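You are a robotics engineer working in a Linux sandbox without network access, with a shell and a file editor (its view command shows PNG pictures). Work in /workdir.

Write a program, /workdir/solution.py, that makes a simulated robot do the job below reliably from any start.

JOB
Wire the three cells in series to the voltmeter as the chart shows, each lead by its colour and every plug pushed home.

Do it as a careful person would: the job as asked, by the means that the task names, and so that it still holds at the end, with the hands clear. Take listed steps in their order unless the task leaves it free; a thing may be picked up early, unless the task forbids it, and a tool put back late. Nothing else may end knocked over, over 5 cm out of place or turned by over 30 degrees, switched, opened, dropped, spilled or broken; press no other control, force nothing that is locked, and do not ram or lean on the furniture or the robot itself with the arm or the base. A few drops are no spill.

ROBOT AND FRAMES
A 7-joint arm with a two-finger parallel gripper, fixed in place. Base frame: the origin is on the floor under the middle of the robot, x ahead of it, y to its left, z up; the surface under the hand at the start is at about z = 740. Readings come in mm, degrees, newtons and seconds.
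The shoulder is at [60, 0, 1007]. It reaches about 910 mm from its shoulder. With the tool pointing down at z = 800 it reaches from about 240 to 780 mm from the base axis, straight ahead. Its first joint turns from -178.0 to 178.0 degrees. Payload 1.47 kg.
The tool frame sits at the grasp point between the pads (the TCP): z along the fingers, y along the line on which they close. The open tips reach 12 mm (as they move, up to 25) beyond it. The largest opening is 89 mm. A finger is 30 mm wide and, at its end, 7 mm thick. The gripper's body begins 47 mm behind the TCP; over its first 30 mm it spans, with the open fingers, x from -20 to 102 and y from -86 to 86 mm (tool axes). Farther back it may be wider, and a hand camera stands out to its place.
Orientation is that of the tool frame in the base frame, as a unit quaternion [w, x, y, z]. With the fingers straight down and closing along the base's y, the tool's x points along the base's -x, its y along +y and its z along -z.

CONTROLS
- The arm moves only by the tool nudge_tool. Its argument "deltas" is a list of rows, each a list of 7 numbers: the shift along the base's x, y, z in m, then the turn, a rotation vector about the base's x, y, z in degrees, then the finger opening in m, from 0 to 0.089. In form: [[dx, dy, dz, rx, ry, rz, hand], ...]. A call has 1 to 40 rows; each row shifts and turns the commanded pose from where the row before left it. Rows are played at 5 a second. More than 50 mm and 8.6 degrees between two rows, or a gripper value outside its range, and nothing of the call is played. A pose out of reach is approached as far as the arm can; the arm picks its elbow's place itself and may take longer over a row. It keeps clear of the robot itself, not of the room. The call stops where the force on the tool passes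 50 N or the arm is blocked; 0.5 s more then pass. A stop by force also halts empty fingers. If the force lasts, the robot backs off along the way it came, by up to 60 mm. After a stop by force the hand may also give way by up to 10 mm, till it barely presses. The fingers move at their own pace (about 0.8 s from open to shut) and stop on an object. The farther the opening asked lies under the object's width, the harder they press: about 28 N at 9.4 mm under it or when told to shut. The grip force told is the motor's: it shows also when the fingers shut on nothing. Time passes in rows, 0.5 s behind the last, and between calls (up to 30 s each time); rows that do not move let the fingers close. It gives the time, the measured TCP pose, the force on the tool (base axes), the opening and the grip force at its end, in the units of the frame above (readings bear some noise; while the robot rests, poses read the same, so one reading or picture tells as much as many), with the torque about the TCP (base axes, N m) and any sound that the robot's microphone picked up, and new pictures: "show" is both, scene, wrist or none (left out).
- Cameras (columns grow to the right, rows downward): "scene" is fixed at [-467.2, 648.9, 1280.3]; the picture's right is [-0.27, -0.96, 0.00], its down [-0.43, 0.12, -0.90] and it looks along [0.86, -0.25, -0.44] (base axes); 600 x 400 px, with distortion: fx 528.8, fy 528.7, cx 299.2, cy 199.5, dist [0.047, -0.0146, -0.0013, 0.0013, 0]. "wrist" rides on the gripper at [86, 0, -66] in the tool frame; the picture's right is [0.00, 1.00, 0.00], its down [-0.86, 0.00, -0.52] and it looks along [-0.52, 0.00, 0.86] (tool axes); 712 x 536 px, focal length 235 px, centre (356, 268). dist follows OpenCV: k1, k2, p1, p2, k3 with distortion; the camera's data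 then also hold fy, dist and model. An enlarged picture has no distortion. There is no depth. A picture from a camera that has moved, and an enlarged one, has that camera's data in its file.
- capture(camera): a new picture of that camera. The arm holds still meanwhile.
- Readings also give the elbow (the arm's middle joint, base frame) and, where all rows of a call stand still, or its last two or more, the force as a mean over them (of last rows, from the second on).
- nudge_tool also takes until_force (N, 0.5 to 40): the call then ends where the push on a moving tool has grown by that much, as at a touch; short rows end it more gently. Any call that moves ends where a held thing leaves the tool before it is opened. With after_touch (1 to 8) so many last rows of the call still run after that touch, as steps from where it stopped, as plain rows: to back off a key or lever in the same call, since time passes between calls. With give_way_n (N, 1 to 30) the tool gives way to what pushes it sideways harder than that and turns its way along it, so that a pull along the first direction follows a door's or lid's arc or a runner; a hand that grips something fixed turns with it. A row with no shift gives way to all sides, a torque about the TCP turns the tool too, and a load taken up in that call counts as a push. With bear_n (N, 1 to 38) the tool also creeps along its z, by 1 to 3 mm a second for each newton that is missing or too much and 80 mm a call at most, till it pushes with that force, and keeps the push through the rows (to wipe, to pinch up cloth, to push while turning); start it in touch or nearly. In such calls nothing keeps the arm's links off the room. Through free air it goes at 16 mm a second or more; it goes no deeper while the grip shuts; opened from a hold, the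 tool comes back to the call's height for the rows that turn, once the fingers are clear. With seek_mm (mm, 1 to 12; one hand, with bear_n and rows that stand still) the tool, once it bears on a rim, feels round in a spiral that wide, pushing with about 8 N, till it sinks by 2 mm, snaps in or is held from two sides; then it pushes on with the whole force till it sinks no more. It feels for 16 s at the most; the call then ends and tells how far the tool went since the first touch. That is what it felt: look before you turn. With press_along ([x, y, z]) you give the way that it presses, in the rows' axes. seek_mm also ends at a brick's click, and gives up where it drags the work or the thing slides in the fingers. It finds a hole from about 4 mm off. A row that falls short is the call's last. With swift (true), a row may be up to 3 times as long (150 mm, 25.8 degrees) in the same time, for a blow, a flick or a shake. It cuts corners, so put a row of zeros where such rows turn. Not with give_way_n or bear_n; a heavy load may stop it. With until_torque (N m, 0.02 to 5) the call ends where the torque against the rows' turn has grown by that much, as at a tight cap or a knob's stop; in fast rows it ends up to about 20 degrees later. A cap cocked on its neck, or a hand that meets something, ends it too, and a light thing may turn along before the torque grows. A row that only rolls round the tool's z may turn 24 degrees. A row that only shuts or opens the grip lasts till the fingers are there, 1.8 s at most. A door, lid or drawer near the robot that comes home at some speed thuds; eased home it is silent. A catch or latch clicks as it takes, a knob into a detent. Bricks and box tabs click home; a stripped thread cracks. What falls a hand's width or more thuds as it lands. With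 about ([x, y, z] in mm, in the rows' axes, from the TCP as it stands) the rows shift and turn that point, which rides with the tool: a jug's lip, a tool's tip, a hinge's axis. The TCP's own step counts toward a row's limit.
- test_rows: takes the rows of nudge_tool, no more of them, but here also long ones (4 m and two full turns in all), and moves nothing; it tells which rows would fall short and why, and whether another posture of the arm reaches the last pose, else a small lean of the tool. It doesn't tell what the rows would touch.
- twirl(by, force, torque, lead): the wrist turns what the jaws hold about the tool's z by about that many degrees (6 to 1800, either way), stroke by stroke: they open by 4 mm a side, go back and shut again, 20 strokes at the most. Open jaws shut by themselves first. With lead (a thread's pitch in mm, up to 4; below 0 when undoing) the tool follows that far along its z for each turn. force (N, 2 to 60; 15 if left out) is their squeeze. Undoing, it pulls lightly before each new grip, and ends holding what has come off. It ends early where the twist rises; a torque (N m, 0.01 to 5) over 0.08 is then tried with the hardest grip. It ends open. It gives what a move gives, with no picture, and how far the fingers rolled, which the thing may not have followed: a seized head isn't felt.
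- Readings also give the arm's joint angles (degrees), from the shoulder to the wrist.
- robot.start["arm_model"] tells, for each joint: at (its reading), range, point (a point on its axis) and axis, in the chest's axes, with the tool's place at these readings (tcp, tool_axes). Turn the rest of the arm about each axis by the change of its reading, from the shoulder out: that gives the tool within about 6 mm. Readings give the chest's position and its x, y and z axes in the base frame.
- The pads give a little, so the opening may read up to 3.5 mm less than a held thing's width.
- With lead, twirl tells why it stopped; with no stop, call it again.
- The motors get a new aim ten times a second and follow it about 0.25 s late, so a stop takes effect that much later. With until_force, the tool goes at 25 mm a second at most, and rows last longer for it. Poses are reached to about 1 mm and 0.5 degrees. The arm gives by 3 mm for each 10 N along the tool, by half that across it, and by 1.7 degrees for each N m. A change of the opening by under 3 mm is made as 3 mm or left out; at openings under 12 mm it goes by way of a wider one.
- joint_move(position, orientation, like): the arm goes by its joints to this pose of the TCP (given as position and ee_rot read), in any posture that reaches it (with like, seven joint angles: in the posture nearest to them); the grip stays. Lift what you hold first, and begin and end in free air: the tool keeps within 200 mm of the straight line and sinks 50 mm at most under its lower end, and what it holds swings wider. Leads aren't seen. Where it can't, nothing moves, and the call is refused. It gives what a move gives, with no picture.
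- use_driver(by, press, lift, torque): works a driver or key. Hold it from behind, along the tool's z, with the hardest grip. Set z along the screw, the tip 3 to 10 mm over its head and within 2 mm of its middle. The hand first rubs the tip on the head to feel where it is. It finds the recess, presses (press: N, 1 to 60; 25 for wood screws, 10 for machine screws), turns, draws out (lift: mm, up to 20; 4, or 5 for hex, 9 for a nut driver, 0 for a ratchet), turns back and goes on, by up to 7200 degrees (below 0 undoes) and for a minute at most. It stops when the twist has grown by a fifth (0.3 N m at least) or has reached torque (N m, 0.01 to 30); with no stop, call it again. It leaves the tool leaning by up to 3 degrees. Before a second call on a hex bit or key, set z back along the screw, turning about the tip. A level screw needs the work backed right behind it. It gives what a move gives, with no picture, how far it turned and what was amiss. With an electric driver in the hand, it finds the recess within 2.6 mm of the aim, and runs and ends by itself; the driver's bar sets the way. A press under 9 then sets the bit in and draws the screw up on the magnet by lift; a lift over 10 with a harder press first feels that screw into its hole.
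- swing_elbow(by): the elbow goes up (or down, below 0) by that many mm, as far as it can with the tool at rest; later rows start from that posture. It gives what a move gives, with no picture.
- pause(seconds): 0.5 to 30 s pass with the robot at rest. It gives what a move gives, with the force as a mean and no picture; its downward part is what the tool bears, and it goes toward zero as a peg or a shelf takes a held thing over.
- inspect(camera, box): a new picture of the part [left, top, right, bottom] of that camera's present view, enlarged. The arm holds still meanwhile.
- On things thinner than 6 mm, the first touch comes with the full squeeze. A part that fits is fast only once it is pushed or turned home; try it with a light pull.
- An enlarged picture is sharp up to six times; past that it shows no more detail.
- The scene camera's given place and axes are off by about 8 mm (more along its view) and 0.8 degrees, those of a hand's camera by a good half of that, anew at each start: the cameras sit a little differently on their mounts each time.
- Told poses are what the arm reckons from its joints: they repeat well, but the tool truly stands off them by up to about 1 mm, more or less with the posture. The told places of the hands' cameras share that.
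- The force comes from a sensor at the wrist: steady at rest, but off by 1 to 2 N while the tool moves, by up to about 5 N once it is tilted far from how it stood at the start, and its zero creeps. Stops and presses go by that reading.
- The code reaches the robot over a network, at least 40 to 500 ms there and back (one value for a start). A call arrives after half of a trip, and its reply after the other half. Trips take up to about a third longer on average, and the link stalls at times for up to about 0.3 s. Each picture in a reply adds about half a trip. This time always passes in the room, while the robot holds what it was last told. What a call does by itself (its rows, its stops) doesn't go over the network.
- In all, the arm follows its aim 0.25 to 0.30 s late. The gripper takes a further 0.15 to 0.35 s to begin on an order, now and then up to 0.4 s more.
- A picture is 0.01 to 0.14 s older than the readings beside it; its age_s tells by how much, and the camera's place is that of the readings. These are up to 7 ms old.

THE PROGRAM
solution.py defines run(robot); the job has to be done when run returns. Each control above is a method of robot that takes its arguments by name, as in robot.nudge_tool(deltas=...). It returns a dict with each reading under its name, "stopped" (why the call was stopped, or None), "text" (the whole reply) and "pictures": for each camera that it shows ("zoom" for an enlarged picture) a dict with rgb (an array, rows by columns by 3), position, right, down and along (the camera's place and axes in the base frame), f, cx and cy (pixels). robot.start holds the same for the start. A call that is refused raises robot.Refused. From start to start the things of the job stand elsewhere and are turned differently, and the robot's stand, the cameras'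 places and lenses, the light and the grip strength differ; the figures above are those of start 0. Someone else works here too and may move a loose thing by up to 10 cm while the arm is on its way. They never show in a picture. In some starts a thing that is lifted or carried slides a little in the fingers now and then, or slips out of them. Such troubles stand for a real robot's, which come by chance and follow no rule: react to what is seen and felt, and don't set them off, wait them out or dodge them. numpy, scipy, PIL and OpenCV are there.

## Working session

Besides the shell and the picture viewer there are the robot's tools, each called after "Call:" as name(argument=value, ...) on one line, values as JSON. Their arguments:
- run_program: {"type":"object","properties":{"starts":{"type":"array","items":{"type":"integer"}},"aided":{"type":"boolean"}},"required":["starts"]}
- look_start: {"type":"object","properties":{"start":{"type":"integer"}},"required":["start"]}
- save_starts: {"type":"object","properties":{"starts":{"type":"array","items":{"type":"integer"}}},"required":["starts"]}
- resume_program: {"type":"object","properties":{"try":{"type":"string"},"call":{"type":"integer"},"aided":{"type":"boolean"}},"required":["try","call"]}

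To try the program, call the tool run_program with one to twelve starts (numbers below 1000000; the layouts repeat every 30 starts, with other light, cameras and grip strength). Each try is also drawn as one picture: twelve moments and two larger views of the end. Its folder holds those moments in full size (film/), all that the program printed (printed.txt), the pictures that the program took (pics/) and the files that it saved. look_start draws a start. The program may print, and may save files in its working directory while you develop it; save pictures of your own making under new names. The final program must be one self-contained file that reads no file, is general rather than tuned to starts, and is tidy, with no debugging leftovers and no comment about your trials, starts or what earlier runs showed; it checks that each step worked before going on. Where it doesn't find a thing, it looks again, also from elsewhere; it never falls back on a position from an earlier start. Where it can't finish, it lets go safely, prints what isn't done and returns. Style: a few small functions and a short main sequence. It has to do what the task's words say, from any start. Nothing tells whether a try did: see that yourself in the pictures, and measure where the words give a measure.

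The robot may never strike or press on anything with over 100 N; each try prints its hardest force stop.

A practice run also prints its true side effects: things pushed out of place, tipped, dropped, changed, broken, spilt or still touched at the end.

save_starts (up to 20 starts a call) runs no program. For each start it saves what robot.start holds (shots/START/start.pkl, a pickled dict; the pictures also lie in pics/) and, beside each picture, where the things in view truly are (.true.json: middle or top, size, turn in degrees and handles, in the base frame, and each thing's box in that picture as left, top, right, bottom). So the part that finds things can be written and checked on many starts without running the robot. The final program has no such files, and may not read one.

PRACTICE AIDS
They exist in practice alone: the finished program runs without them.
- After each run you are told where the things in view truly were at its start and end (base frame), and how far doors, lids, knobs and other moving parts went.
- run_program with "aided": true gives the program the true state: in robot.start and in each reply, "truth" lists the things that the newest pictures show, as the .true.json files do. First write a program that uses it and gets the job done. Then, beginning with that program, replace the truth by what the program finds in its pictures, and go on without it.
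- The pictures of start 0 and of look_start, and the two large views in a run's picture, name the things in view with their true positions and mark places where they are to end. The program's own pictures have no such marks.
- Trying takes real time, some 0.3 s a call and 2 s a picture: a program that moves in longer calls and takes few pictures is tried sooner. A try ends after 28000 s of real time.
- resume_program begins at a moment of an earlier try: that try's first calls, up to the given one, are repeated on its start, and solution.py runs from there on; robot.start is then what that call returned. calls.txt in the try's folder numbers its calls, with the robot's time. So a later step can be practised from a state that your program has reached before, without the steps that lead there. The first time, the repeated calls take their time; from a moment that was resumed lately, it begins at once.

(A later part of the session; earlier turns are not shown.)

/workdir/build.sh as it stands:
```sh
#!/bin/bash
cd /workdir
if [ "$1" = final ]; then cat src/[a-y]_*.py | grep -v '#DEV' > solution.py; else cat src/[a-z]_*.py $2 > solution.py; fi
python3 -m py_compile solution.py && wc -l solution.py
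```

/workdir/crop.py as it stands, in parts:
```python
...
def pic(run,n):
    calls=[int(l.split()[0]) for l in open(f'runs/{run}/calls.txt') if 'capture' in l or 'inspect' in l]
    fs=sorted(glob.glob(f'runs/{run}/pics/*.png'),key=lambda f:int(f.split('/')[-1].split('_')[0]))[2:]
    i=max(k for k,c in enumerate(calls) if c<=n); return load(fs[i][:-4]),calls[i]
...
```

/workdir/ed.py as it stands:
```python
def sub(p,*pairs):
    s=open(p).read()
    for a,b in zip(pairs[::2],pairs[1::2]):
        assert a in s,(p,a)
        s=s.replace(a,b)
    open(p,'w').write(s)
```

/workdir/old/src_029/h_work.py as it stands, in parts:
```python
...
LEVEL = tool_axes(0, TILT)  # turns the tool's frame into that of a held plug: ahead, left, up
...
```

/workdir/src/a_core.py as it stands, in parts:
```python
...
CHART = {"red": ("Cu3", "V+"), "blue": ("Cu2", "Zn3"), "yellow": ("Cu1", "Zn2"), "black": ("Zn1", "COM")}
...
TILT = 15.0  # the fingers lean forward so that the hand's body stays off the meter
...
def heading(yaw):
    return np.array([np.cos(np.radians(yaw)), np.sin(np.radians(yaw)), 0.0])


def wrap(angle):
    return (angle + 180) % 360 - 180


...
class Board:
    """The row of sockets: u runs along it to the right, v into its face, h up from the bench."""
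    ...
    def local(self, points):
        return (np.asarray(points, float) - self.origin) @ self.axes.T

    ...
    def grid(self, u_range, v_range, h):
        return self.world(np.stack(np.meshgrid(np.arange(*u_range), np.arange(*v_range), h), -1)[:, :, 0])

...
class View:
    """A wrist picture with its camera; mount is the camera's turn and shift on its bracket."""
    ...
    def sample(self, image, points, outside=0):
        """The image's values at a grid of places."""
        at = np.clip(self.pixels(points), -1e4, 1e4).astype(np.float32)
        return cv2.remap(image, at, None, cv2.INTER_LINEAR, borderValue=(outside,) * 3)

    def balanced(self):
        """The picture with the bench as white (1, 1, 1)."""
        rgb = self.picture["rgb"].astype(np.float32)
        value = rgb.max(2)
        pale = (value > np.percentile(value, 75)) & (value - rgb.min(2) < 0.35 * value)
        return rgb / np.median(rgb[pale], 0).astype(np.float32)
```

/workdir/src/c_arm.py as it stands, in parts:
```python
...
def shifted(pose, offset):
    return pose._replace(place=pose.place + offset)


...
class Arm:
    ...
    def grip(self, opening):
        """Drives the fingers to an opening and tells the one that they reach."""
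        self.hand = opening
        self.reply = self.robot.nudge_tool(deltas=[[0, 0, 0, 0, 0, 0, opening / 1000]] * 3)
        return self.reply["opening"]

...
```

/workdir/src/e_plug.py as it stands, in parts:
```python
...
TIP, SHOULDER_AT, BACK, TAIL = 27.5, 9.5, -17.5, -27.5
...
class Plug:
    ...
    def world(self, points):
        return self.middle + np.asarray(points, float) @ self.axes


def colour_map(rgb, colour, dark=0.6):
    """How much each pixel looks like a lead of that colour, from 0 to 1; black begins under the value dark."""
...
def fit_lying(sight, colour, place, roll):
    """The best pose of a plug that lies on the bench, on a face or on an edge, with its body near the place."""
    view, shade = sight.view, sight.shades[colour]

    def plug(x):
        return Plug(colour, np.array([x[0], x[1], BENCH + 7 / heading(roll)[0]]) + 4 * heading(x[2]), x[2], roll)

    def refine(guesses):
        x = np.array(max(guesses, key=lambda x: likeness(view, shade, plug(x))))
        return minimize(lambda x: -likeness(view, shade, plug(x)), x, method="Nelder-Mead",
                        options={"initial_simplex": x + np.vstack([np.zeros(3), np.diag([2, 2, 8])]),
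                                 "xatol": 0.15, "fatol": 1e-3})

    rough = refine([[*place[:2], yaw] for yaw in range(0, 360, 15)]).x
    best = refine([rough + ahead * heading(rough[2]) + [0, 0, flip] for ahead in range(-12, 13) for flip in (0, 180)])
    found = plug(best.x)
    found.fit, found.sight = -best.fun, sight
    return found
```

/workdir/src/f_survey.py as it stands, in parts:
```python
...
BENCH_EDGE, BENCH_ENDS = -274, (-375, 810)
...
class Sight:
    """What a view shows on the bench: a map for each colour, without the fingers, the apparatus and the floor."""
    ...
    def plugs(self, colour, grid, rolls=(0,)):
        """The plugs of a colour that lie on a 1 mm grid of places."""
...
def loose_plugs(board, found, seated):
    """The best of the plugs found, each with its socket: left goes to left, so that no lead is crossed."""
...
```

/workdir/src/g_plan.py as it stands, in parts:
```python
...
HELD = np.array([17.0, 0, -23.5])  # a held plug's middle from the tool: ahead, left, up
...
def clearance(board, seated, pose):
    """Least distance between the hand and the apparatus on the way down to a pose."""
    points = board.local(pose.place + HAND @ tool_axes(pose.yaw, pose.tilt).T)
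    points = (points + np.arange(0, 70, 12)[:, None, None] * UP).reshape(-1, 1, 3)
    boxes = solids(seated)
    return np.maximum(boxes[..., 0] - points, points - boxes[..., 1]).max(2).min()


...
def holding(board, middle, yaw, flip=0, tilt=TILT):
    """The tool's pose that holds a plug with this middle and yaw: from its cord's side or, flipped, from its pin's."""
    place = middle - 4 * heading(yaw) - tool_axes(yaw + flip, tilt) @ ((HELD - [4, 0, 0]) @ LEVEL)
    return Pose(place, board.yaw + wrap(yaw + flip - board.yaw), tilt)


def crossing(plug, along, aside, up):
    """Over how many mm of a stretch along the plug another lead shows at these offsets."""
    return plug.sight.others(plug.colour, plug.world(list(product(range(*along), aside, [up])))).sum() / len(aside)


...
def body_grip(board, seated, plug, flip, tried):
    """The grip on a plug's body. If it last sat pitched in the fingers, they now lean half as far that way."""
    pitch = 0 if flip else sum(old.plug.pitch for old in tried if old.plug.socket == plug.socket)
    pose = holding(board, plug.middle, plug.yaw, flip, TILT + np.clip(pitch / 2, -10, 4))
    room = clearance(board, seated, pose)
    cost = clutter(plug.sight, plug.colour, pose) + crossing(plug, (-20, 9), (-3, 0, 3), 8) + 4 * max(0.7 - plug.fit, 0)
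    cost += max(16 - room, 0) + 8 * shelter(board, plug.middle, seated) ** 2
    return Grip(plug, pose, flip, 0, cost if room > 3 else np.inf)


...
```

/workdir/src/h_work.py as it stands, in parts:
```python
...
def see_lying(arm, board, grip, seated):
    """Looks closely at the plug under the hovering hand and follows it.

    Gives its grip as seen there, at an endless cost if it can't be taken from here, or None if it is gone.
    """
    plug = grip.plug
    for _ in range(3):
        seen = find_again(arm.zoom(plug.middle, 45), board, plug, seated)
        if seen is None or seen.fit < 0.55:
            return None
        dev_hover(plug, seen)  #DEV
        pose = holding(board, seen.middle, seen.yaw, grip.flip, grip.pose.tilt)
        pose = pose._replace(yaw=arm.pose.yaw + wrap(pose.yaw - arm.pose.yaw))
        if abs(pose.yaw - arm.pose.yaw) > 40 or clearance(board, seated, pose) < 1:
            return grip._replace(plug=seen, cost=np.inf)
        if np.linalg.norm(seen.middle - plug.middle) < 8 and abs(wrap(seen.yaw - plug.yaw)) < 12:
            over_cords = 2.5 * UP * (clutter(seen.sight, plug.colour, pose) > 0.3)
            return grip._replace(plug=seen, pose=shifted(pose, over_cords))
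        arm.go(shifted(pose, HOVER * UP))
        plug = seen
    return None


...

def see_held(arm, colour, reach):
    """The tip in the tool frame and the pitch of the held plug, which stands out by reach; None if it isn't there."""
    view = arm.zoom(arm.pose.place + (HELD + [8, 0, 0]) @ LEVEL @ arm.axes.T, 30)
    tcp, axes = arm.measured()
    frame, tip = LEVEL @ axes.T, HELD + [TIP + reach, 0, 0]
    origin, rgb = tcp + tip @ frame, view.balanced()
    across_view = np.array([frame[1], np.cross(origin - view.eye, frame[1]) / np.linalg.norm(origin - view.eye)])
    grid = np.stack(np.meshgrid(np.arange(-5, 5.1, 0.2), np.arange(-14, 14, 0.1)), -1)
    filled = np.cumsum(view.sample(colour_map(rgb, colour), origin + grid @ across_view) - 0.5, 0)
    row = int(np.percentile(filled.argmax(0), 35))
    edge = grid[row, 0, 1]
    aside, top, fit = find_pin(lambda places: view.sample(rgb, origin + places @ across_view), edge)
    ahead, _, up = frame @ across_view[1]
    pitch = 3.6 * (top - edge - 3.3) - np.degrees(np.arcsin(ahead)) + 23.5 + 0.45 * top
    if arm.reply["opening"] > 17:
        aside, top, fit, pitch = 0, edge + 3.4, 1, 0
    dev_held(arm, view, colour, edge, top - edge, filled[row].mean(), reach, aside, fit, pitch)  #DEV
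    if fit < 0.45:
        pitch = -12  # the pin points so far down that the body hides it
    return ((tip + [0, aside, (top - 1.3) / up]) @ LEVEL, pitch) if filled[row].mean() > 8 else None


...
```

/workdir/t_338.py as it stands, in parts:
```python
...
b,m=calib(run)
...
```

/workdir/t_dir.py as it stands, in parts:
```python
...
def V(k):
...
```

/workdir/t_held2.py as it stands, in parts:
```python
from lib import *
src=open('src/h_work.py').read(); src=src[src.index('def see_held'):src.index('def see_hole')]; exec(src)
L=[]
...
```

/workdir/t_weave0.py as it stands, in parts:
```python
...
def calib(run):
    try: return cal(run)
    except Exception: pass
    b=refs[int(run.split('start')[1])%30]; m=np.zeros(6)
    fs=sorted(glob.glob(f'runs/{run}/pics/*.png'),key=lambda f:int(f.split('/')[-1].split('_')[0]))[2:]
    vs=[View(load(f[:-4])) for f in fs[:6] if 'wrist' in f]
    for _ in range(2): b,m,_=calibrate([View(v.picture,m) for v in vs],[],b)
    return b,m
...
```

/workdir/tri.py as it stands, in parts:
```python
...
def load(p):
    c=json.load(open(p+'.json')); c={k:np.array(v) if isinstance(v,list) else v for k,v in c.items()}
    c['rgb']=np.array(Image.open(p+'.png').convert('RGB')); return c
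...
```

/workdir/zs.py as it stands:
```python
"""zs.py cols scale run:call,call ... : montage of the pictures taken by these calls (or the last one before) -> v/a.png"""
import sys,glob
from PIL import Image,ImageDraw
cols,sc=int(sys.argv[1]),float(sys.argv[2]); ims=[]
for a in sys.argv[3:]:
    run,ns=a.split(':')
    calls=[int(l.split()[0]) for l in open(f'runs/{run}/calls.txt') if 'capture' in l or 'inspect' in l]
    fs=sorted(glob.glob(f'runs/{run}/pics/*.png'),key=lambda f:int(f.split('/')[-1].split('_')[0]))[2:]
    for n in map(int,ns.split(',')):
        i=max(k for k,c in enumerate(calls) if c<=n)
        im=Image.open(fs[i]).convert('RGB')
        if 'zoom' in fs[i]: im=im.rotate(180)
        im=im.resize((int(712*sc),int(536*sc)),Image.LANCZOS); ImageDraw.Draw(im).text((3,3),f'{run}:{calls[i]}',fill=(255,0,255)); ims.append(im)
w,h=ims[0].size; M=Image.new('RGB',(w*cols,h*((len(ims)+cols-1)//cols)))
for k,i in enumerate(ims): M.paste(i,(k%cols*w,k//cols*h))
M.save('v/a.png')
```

```bash
cd /workdir && python3 - <<'E'
from ed import sub
sub('src/e_plug.py','''    best = refine([rough + ahead * heading(rough[2]) + [0, 0, flip] for ahead in range(-12, 13) for flip in (0, 180)])
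''','''    along = [rough + ahead * heading(rough[2]) for ahead in range(-12, 13)]
    best = min((refine([x + [0, 0, flip] for x in along]) for flip in (0, 180)), key=lambda fit: fit.fun)
''')
sub('src/h_work.py','''def see_held(arm, colour, reach):
    """The tip in the tool frame and the pitch of the held plug, which stands out by reach; None if it isn't there."""
''','''def cord_behind(view, shade, middle, frame):
    """Whether the cord of a held plug runs toward the camera; if not, the plug is the wrong way round."""
    places = np.stack(np.meshgrid(np.arange(-35, TAIL, 0.5), np.arange(-6, 6, 0.25)), -1)
    return cv2.blur(view.sample(shade, middle + places @ frame[:2]), (1, 9)).max(0).mean() > 0.8


def see_held(arm, colour, reach):
    """The tip in the tool frame and the pitch of the held plug, which stands out by reach; None if it is amiss."""
''','''    origin, rgb = tcp + tip @ frame, view.balanced()
''','''    origin, rgb = tcp + tip @ frame, view.balanced()
    shade = colour_map(rgb, colour)
''','''view.sample(colour_map(rgb, colour), origin + grid @ across_view)''','''view.sample(shade, origin + grid @ across_view)''',
'''    edge = grid[row, 0, 1]
''','''    if filled[row].mean() <= 8 or not cord_behind(view, shade, tcp + HELD @ frame, frame):
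        dev("HELD AMISS", colour, filled[row].mean(), cord_behind(view, shade, tcp + HELD @ frame, frame))  #DEV
        return None
    edge = grid[row, 0, 1]
''','''    return ((tip + [0, aside, (top - 1.3) / up]) @ LEVEL, pitch) if filled[row].mean() > 8 else None
''','''    return (tip + [0, aside, (top - 1.3) / up]) @ LEVEL, pitch
''')
E
cat > t_rev3.py <<'E'
from t_weave0 import *
k=0;bad=[]
for f in sorted(glob.glob('runs/02[789]*/held.pkl')+glob.glob('runs/0[34]*/held.pkl')):
    for n,c,p,m,(tcp,ax),t in pickle.load(open(f,'rb')):
        v=View(p,m); frame=LEVEL@ax.T; k+=1
        if not cord_behind(v,colour_map(v.balanced(),c),tcp+HELD@frame,frame): bad.append((f,n,c,p['rgb']))
print(k,[b[:3] for b in bad])
run='049_start338'; b,m=calib(run); q=p; p,c=pic(run,240); v=View(p,m)
told=np.array([p['right'],p['down'],p['along']]); tq=np.array([q['right'],q['down'],q['along']]); cam=tq@ax; off=ax.T@(np.array(q['position'])-tcp)
ax=told.T@cam; tcp=np.array(p['position'])-ax@off; frame=LEVEL@ax.T
print(cord_behind(v,colour_map(v.balanced(),'black'),tcp+HELD@frame,frame))
if bad: Image.fromarray(np.hstack([cv2.resize(x[3],(356,268))[::-1,::-1] for x in bad[:5]])).save('v/a.png')
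E
python3 t_rev3.py; python3 t_338.py; cat t_plug.py | head -40; cat t_sv.py | head -30
```

```text
876 []
False
221 [268. -81.   7.] -98 0.69
221 [268. -81.   7.] -99 0.69
224 [268. -81.   7.] -99 0.66
224 [268. -81.   7.] -99 0.66
228 eye [372. -91. 132.] at [268. -81.   7.]
   0.7 [260. -81.   7.] 86 0 0.64 rev 0.4 [1. 1. 1. 1.] [0. 0. 0. 0.]
   0.7 [260. -81.   7.] 86 0 0.64 rev 0.42 [1. 1. 1. 1.] [0. 0. 0. 0.]
233 eye [372. -86. 132.] at [260. -80.   7.]
   0.7 [268. -82.   7.] -99 0 0.67 rev 0.28 [1. 1. 1. 1.] [0. 0. 0. 0.]
   0.7 [260. -81.   7.] 86 0 0.59 rev 0.33 [1. 1. 1. 1.] [0.08 0.   0.   0.  ]
import pickle,time,glob,json
for f in ('a_core','b_board','c_arm','d_cal','e_plug'): exec(open(f'src/{f}.py').read())
np.set_printoptions(precision=1,suppress=True,linewidth=160)
from PIL import Image
cal=pickle.load(open('cal.pkl','rb')); ims=[]
for s in (0,2,5,15,17,22,25):
    log,b0=pickle.load(open(f'runs/010_start{s}/log.pkl','rb'))
    P={t:p for t,p,r in log}
    T=[t for t in json.load(open(f'shots/{s}/pics/000_scene.true.json'))['things']+json.load(open(f'shots/{s}/pics/000_wrist.true.json'))['things'] if 'plug' in t['name']]
    b=Board(*cal[s][0]); m=cal[s][1]
    U,V=np.meshgrid(np.arange(-220,720.),np.arange(40,-330.,-1)); grid=b.world(np.stack([U,V,7+0*U],-1)); usable=(V<-6)|(U<-55)|(U>550)
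    for t in ('A','F'):
        v=View(P[t],m); t0=time.time(); plugs,masks=find_plugs(v,grid,usable); o=[]
        im=v.sample(v.picture['rgb'],grid).copy()
        for p in plugs:
            q=min((x for x in T if x['name'].startswith(p.colour)),key=lambda x:np.linalg.norm(x['centre']-p.middle))
            e=(p.middle-q['centre'])@p.axes.T
            o.append(f"{p.colour[:3]}{p.fit:.2f}({e[0]:.1f},{e[1]:.1f},{wrap(p.yaw-q['yaw']-90):.0f})")
            a,c=[(int(x[0]+220),int(40-x[1])) for x in b.local(p.world([(TAIL,0,0),(TIP,0,0)]))]
            cv2.arrowedLine(im,a,c,(0,255,0),1)
        print(s,t,f'{time.time()-t0:.1f}s',*o)
        if t=='A': ims.append(im)
ims.append(0*im)
Image.fromarray(np.vstack([np.hstack(ims[i:i+2]) for i in range(0,8,2)])).save('v/a.png')
"""Survey fits at the first two stations of each run against the truth."""
from t_sur import *
import os
from multiprocessing import Pool
def one(run):
    st=int(run.split('start')[1])%30; b,m=cal(run); found=[]
    T=[t for t in json.load(open(glob.glob(f'shots/{st}/*wrist.true.json')[0] if glob.glob(f'shots/{st}/*wrist.true.json') else glob.glob(f'shots/{st}/pics/*wrist.true.json')[0])) ] if 0 else None
    for f in sorted(glob.glob(f'runs/{run}/pics/*_wrist.png'))[6:8]:
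        v=View(load(f[:-4]),m); s=Sight(v,b,set()); u=int(b.local(v.eye)[0])
        found+=[p for c in CHART for p in s.plugs(c,b.grid((u-300,u+300),(BENCH_EDGE,170),7))]
    L=loose_plugs(b,found,set())
    return run,len(found),' '.join(f"{p.fit:.2f}/{wrap(p.yaw-b.yaw):.0f}" for p in L)
if __name__=='__main__':
    for r in Pool(2).map(one,[os.path.basename(r) for a in sys.argv[1:] for r in sorted(glob.glob(f'runs/{a}*'))]): print(*r)
```

```bash
cd /workdir && cat > t_338b.py <<'E'
from t_dir import *
run='049_start338'
b,m=calib(run)
for n in (228,233):
  v=View(pic(run,n)[0],m); s=Sight(v,b,set(),0.7); shade=s.shades['black']
  for k in (0,4):
    f=V(k)
    print(n,k)
    for flip in (0,180):
        for yaw in range(-108,-86,3):
            def plug(x): return Plug('black', b.world([x[0], x[1], 7]) + 4 * heading(b.yaw+yaw+flip), b.yaw+yaw+flip)
            r=max((f(v,shade,plug((u,w))),u,w) for u in np.arange(260,269,1.) for w in np.arange(-85,-77,0.5))
            print('  ',yaw+flip,np.round(r,2),end='')
        print()
E
python3 t_338b.py
```

```text
228 0
   -108 [  0.47 264.   -82.  ]   -105 [  0.55 264.   -81.5 ]   -102 [  0.63 263.   -81.  ]   -99 [  0.68 264.   -81.5 ]   -96 [  0.56 265.   -81.  ]   -93 [  0.52 266.   -79.5 ]   -90 [  0.54 267.   -80.5 ]   -87 [  0.46 266.   -80.  ]
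   72 [  0.43 262.   -80.  ]   75 [  0.33 267.   -77.5 ]   78 [  0.39 267.   -78.5 ]   81 [  0.37 267.   -80.5 ]   84 [  0.47 266.   -81.5 ]   87 [  0.62 264.   -81.  ]   90 [  0.54 263.   -80.  ]   93 [  0.53 263.   -80.5 ]
228 4
   -108 [  0.47 264.   -82.  ]   -105 [  0.54 263.   -80.5 ]   -102 [  0.63 263.   -81.  ]   -99 [  0.68 264.   -81.5 ]   -96 [  0.57 265.   -81.  ]   -93 [  0.5 268.  -80. ]   -90 [  0.52 267.   -80.5 ]   -87 [  0.46 268.   -81.  ]
   72 [  0.43 262.   -80.  ]   75 [  0.33 267.   -77.5 ]   78 [  0.39 267.   -78.5 ]   81 [  0.36 263.   -78.5 ]   84 [  0.4 262.  -81. ]   87 [  0.58 264.   -81.  ]   90 [  0.54 260.   -80.5 ]   93 [  0.53 263.   -80.5 ]
233 0
   -108 [  0.49 263.   -82.  ]   -105 [  0.55 263.   -80.5 ]   -102 [  0.61 263.   -81.  ]   -99 [  0.67 264.   -81.5 ]   -96 [  0.53 265.   -81.  ]   -93 [  0.49 267.   -79.5 ]   -90 [  0.49 267.   -80.5 ]   -87 [  0.46 265.   -79.5 ]
   72 [  0.42 260.   -80.  ]   75 [  0.37 268.   -78.5 ]   78 [  0.38 265.   -78.  ]   81 [  0.35 263.   -79.  ]   84 [  0.44 263.   -81.5 ]   87 [  0.58 263.   -80.5 ]   90 [  0.53 263.   -80.5 ]   93 [  0.52 260.   -80.  ]
233 4
   -108 [  0.49 263.   -82.  ]   -105 [  0.55 263.   -80.5 ]   -102 [  0.61 263.   -81.  ]   -99 [  0.67 264.   -81.5 ]   -96 [  0.54 265.   -81.  ]   -93 [  0.47 267.   -79.5 ]   -90 [  0.47 267.   -80.5 ]   -87 [  0.43 265.   -79.5 ]
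   72 [  0.4 260.  -80. ]   75 [  0.32 268.   -79.  ]   78 [  0.38 266.   -78.  ]   81 [  0.34 263.   -79.  ]   84 [  0.4 262.  -81.5]   87 [  0.56 260.   -80.5 ]   90 [  0.53 263.   -80.5 ]   93 [  0.52 260.   -80.  ]
```

```bash
cd /workdir && python3 - <<'E'
from ed import sub
sub('src/e_plug.py','''    along = [rough + ahead * heading(rough[2]) for ahead in range(-12, 13)]
    best = min((refine([x + [0, 0, flip] for x in along]) for flip in (0, 180)), key=lambda fit: fit.fun)
''','''    near = [rough + ahead * heading(rough[2]) + [0, 0, turn] for ahead in range(-12, 13, 2) for turn in (-6, 0, 6)]
    best = min((refine([x + [0, 0, flip] for x in near]) for flip in (0, 180)), key=lambda fit: fit.fun)
''')
E
python3 t_338.py
cat > t_cmp.py <<'E'
from t_weave0 import *
def job(r):
    run,c,bb,m,fs,old=r; b=Board(*bb); found=[]; t=time.process_time()
    for f in fs:
        v=View(load(f[:-4]),m); s=Sight(v,b,set()); u=int(b.local(v.eye)[0])
        found+=[p for k in CHART for p in s.plugs(k,b.grid((u-300,u+300),(BENCH_EDGE,170),7))]
    new={p.socket:p for p in loose_plugs(b,found,set())}; o=[]
    for col,mid,yaw,fit,sock,_ in old:
        p=new.get(sock); o.append((run,c,sock,fit,p.fit if p else 0,np.linalg.norm(p.middle-mid) if p else 99,wrap(p.yaw-yaw) if p else 0))
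    return o,time.process_time()-t,len(new)-len(old)
if __name__=='__main__':
    R=pickle.load(open('first.pkl','rb'))
    with Pool(2) as p: O=p.map(job,R)
    A=[x for o,_,_ in O for x in o]; print(len(A),'time',np.mean([t for _,t,_ in O]),'count diff',[d for *_,d in O if d])
    print('fit',np.percentile([a[3] for a in A],[1,5,50]),np.percentile([a[4] for a in A],[1,5,50]))
    for a in A:
        if a[5]>3 or abs(a[6])>8 or a[4]<a[3]-0.02: print(a[:3],np.round(a[3:],2))
E
timeout 570 python3 t_cmp.py
```

```text
221 [268. -81.   7.] -98 0.69
221 [268. -81.   7.] -100 0.69
224 [268. -81.   7.] -99 0.66
224 [268. -81.   7.] -99 0.66
228 eye [372. -91. 132.] at [268. -81.   7.]
   0.7 [260. -81.   7.] 86 0 0.64 rev 0.4 [1. 1. 1. 1.] [0. 0. 0. 0.]
   0.7 [264. -81.   7.] -99 0 0.64 rev 0.23 [1. 1. 1. 1.] [0. 0. 0. 0.]
233 eye [372. -86. 132.] at [260. -80.   7.]
   0.7 [268. -82.   7.] -99 0 0.67 rev 0.28 [1. 1. 1. 1.] [0. 0. 0. 0.]
   0.7 [268. -82.   7.] -99 0 0.67 rev 0.28 [1. 1. 1. 1.] [0.01 0.   0.   0.  ]
1234 time 1.3650851395448718 count diff []
fit [0.57 0.61 0.71] [0.58 0.62 0.71]
('029_start101', 23, 'Zn1') [  0.5    0.72  20.41 164.09]
('029_start103', 22, 'COM') [  0.5    0.48   3.3  -16.25]
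('037_start208', 23, 'Zn1') [   0.54    0.66    8.27 -174.07]
```

```bash
cd /workdir && cat > t_open.py <<'E'
import re,glob,numpy as np
H=[];N=0
for f in sorted(glob.glob('runs/02[789]_*/log.txt')+glob.glob('runs/03*/log.txt')+glob.glob('runs/04*/log.txt')):
    L=open(f).read().split('\n')
    for i,l in enumerate(L):
        m=re.search(r'hover ([\d.]+) roll (\d+).*clutter ([\d.]+)',l)
        if not m: continue
        g=next((x for x in L[i+1:i+5] if ' grip ' in x and 'TASK' not in x or 'TASK' in x or 'hover' in x),None)
        if not g or 'TASK' in g or 'hover' in g: continue
        o=float(g.split('grip ')[1].split()[0]); N+=1; H.append(o)
        if o>15.3 or int(m[2]):
            rest=[]
            for x in L[i+1:]:
                if 'SURVEY' in x: break
                rest.append(x)
            h=[re.search(r' o ([\d.]+)',x)[1] for x in rest if ' held ' in x]
            t=[x for x in L[:i] if 'TASK' in x][-1].split()[3]
            print(f[5:-8],l.split()[0],t,'fit',m[1],'roll',m[2],'clut',m[3],'open',o,'held',h,'snap' if any('snap' in x and 'HEARD' in x for x in rest) else 'LAY' if any('LAY' in x for x in rest) else '-')
print(N,np.histogram(H,[0,11,13,13.5,14,14.5,15,16,17,18,19,22,30]))
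E
python3 t_open.py
```

```text
027_start85 181 yellow fit 0.79 roll 45 clut 0.66 open 15.2 held ['15.20'] snap
028_start44 224 yellow fit 0.78 roll 45 clut 0.05 open 13.9 held ['13.90'] snap
028_start93 143 red fit 0.86 roll 45 clut 0.06 open 15.1 held ['15.10'] snap
028_start98 178 blue fit 0.89 roll 45 clut 1.45 open 14.0 held ['14.00', '14.00'] snap
030_start115 236 yellow fit 0.84 roll 45 clut 0.24 open 14.4 held ['14.40'] snap
030_start139 229 yellow fit 0.80 roll 45 clut 0.02 open 14.3 held ['14.30'] snap
030_start169 233 yellow fit 0.59 roll 45 clut 1.27 open 14.4 held ['14.40'] LAY
033_start183 101 red fit 0.81 roll 45 clut 0.30 open 15.2 held ['15.20', '15.20', '15.20', '15.20'] LAY
033_start183 155 red fit 0.78 roll 45 clut 0.26 open 14.8 held ['14.40'] snap
033_start229 241 black fit 0.79 roll 45 clut 0.00 open 14.4 held ['14.40'] snap
036_start200 313 black fit 0.73 roll 45 clut 0.60 open 14.0 held [] LAY
037_start213 107 red fit 0.81 roll 45 clut 0.20 open 14.4 held ['14.40'] snap
041_start333 98 red fit 0.84 roll 45 clut 0.12 open 15.5 held ['15.20'] LAY
041_start333 119 red fit 0.82 roll 45 clut 0.07 open 15.2 held ['15.20'] snap
041_start333 171 blue fit 0.87 roll 0 clut 1.46 open 16.4 held ['15.50', '15.20'] LAY
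041_start333 201 blue fit 0.85 roll 45 clut 0.53 open 1.2 held [] -
041_start333 216 blue fit 0.88 roll 45 clut 0.71 open 0.3 held [] -
041_start333 247 blue fit 0.80 roll 45 clut 0.38 open 14.9 held ['14.90'] snap
935 (array([  3,   0,   0, 234, 683,   8,   6,   1,   0,   0,   0,   0]), array([ 0. , 11. , 13. , 13.5, 14. , 14.5, 15. , 16. , 17. , 18. , 19. ,
       22. , 30. ]))
```

```bash
cd /workdir && python3 - <<'E'
from ed import sub
sub('src/g_plan.py','''def crossing(plug, along''','''def picking(board, seated, plug, flip, tilt):
    """The pose that takes a lying plug. A flipped one is only moved, so it is taken short where room is scarce."""
    pose = holding(board, plug.middle, plug.yaw, flip, tilt)
    short = np.clip(8 - clearance(board, seated, pose), 0, 7) if flip else 0
    return shifted(pose, -short * heading(pose.yaw))


def crossing(plug, along''','''    pose = holding(board, plug.middle, plug.yaw, flip, TILT + np.clip(pitch / 2, -10, 4))''','''    pose = picking(board, seated, plug, flip, TILT + np.clip(pitch / 2, -10, 4))''')
sub('src/h_work.py','''        pose = holding(board, seen.middle, seen.yaw, grip.flip, grip.pose.tilt)''','''        pose = picking(board, seated, seen, grip.flip, grip.pose.tilt)''')
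E
cat t_plan.py; sed -n 275,330p runs/049_start338/calls.txt | grep -E "capture|inspect" | tr '\n' ' '
```

```text
"""t_plan.py run call -unseated|seated : offline plan from the survey that begins at the call"""
from t_weave0 import *
class R: pass
def scene(run,n,seated,count=9):
    st=int(run.split('start')[1]); b,m=calib(run)
    r=R(); r.start=pickle.load(open(f'shots/{st%30}/start.pkl','rb')); a=Arm(r); found=[];sights=[]
    g=[g for g in surveys(run) if g[0][0]==n][0]
    for c,f in g[:count]:
        v=View(load(f[:-4]),m); s=Sight(v,b,seated); u=int(b.local(v.eye)[0]); sights.append(s)
        new=[p for k in CHART for p in s.plugs(k,b.grid(np.clip([u-300,u+300],*BENCH_ENDS),(BENCH_EDGE,170),7))]
        print(c,u,[(p.colour[:3],*b.local(p.middle)[:2].round().astype(int).tolist(),round(wrap(p.yaw-b.yaw)),round(float(p.fit),2)) for p in new])
        found+=new
    return a,b,Scene(loose_plugs(b,found,seated),seated,sights)
if __name__=='__main__':
    run,n=sys.argv[1],int(sys.argv[2]); seated=set(sys.argv[3].split(',')) if len(sys.argv)>3 else set()
    if sys.argv[3:4] and sys.argv[3][0]=='-': seated=set(SOCKETS)-set(sys.argv[3][1:].split(','))
    a,b,sc=scene(run,n,seated)
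    print([(p.socket,*b.local(p.middle)[:2].round().astype(int).tolist(),round(wrap(p.yaw-b.yaw)),buried(p)) for p in sc.loose])
    T=sorted([x for p in sc.loose for x in tasks_for(a,b,p,sc,[])],key=lambda t:t.cost)
    for x in T[:8]:
        g=x.grip; a.pose=g.pose
        print(g.plug.socket,round(x.cost,1),'g',round(g.cost,1),'side',x.side,'cord',g.cord,'flip',g.flip,b.local(g.pose.place).round(),round(g.pose.yaw-b.yaw),'room',round(clearance(b,seated,g.pose),1))
288 780.2 s capture 291 784.1 s capture 294 789.0 s capture 297 793.4 s capture 301 801.9 s inspect 315 838.0 s capture 318 842.8 s capture 321 845.9 s capture 324 849.4 s capture 328 858.2 s inspect 
```

```bash
cd /workdir && python3 t_plan.py 049_start338 315 -COM; tail -32 runs/049_start338/calls.txt | grep -E "capture|inspect" | tr '\n' ' '; python3 zs.py 3 0.6 049_start338:274,301,328
```

```text
315 -1 [('blu', 144, -108, 63, 0.69), ('yel', -226, -91, -5, 0.72), ('yel', -129, -88, 17, 0.71), ('yel', -129, -88, 17, 0.71)]
318 507 [('blu', 314, -84, 10, 0.55), ('bla', 473, -44, -177, 0.68), ('bla', 473, -44, -178, 0.67)]
321 596 [('blu', 312, -84, 5, 0.49), ('bla', 473, -43, -178, 0.63), ('bla', 473, -43, -178, 0.63)]
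324 246 [('blu', 143, -108, 64, 0.64), ('blu', 317, -84, 24, 0.74)]
[('COM', 473, -44, -177, np.False_)]
COM 14.2 g 10.1 side 1 cord 0 flip 180 [474. -57.  30.] 3 room 6.0
COM inf g inf side -1 cord 0 flip 0 [472. -27.  30.] -177 room -48.4
COM inf g inf side 1 cord 0 flip 0 [472. -27.  30.] -177 room -48.4
COM inf g 10.1 side -1 cord 0 flip 180 [474. -57.  30.] 3 room 6.0
457 1200.3 s capture 460 1205.0 s capture 463 1209.8 s capture 466 1214.0 s capture 469 1217.7 s capture 472 1222.6 s capture 475 1231.5 s capture 478 1237.9 s inspect 481 1241.4 s inspect 484 1244.1 s inspect 487 1246.7 s inspect 
```

View /workdir/v/a.png

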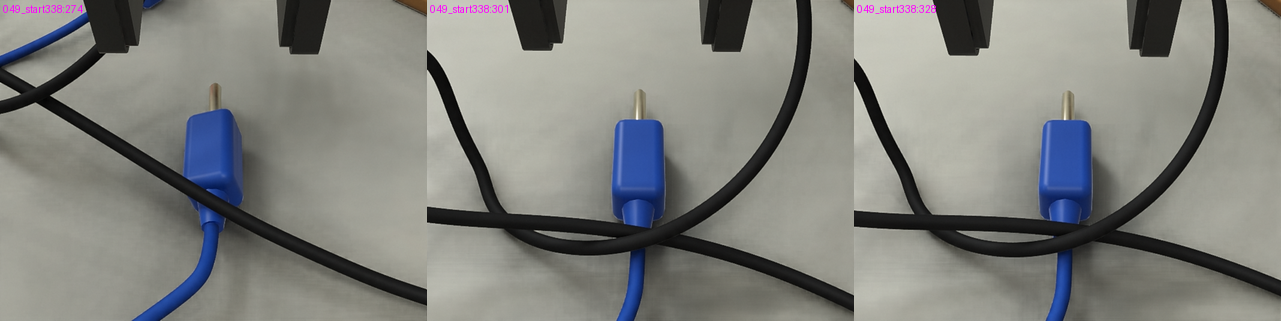

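```bash
cd /workdir && ./build.sh dev && python3 -c "import ast;ast.parse(open('solution.py').read())"
```

```text
1354 solution.py
```

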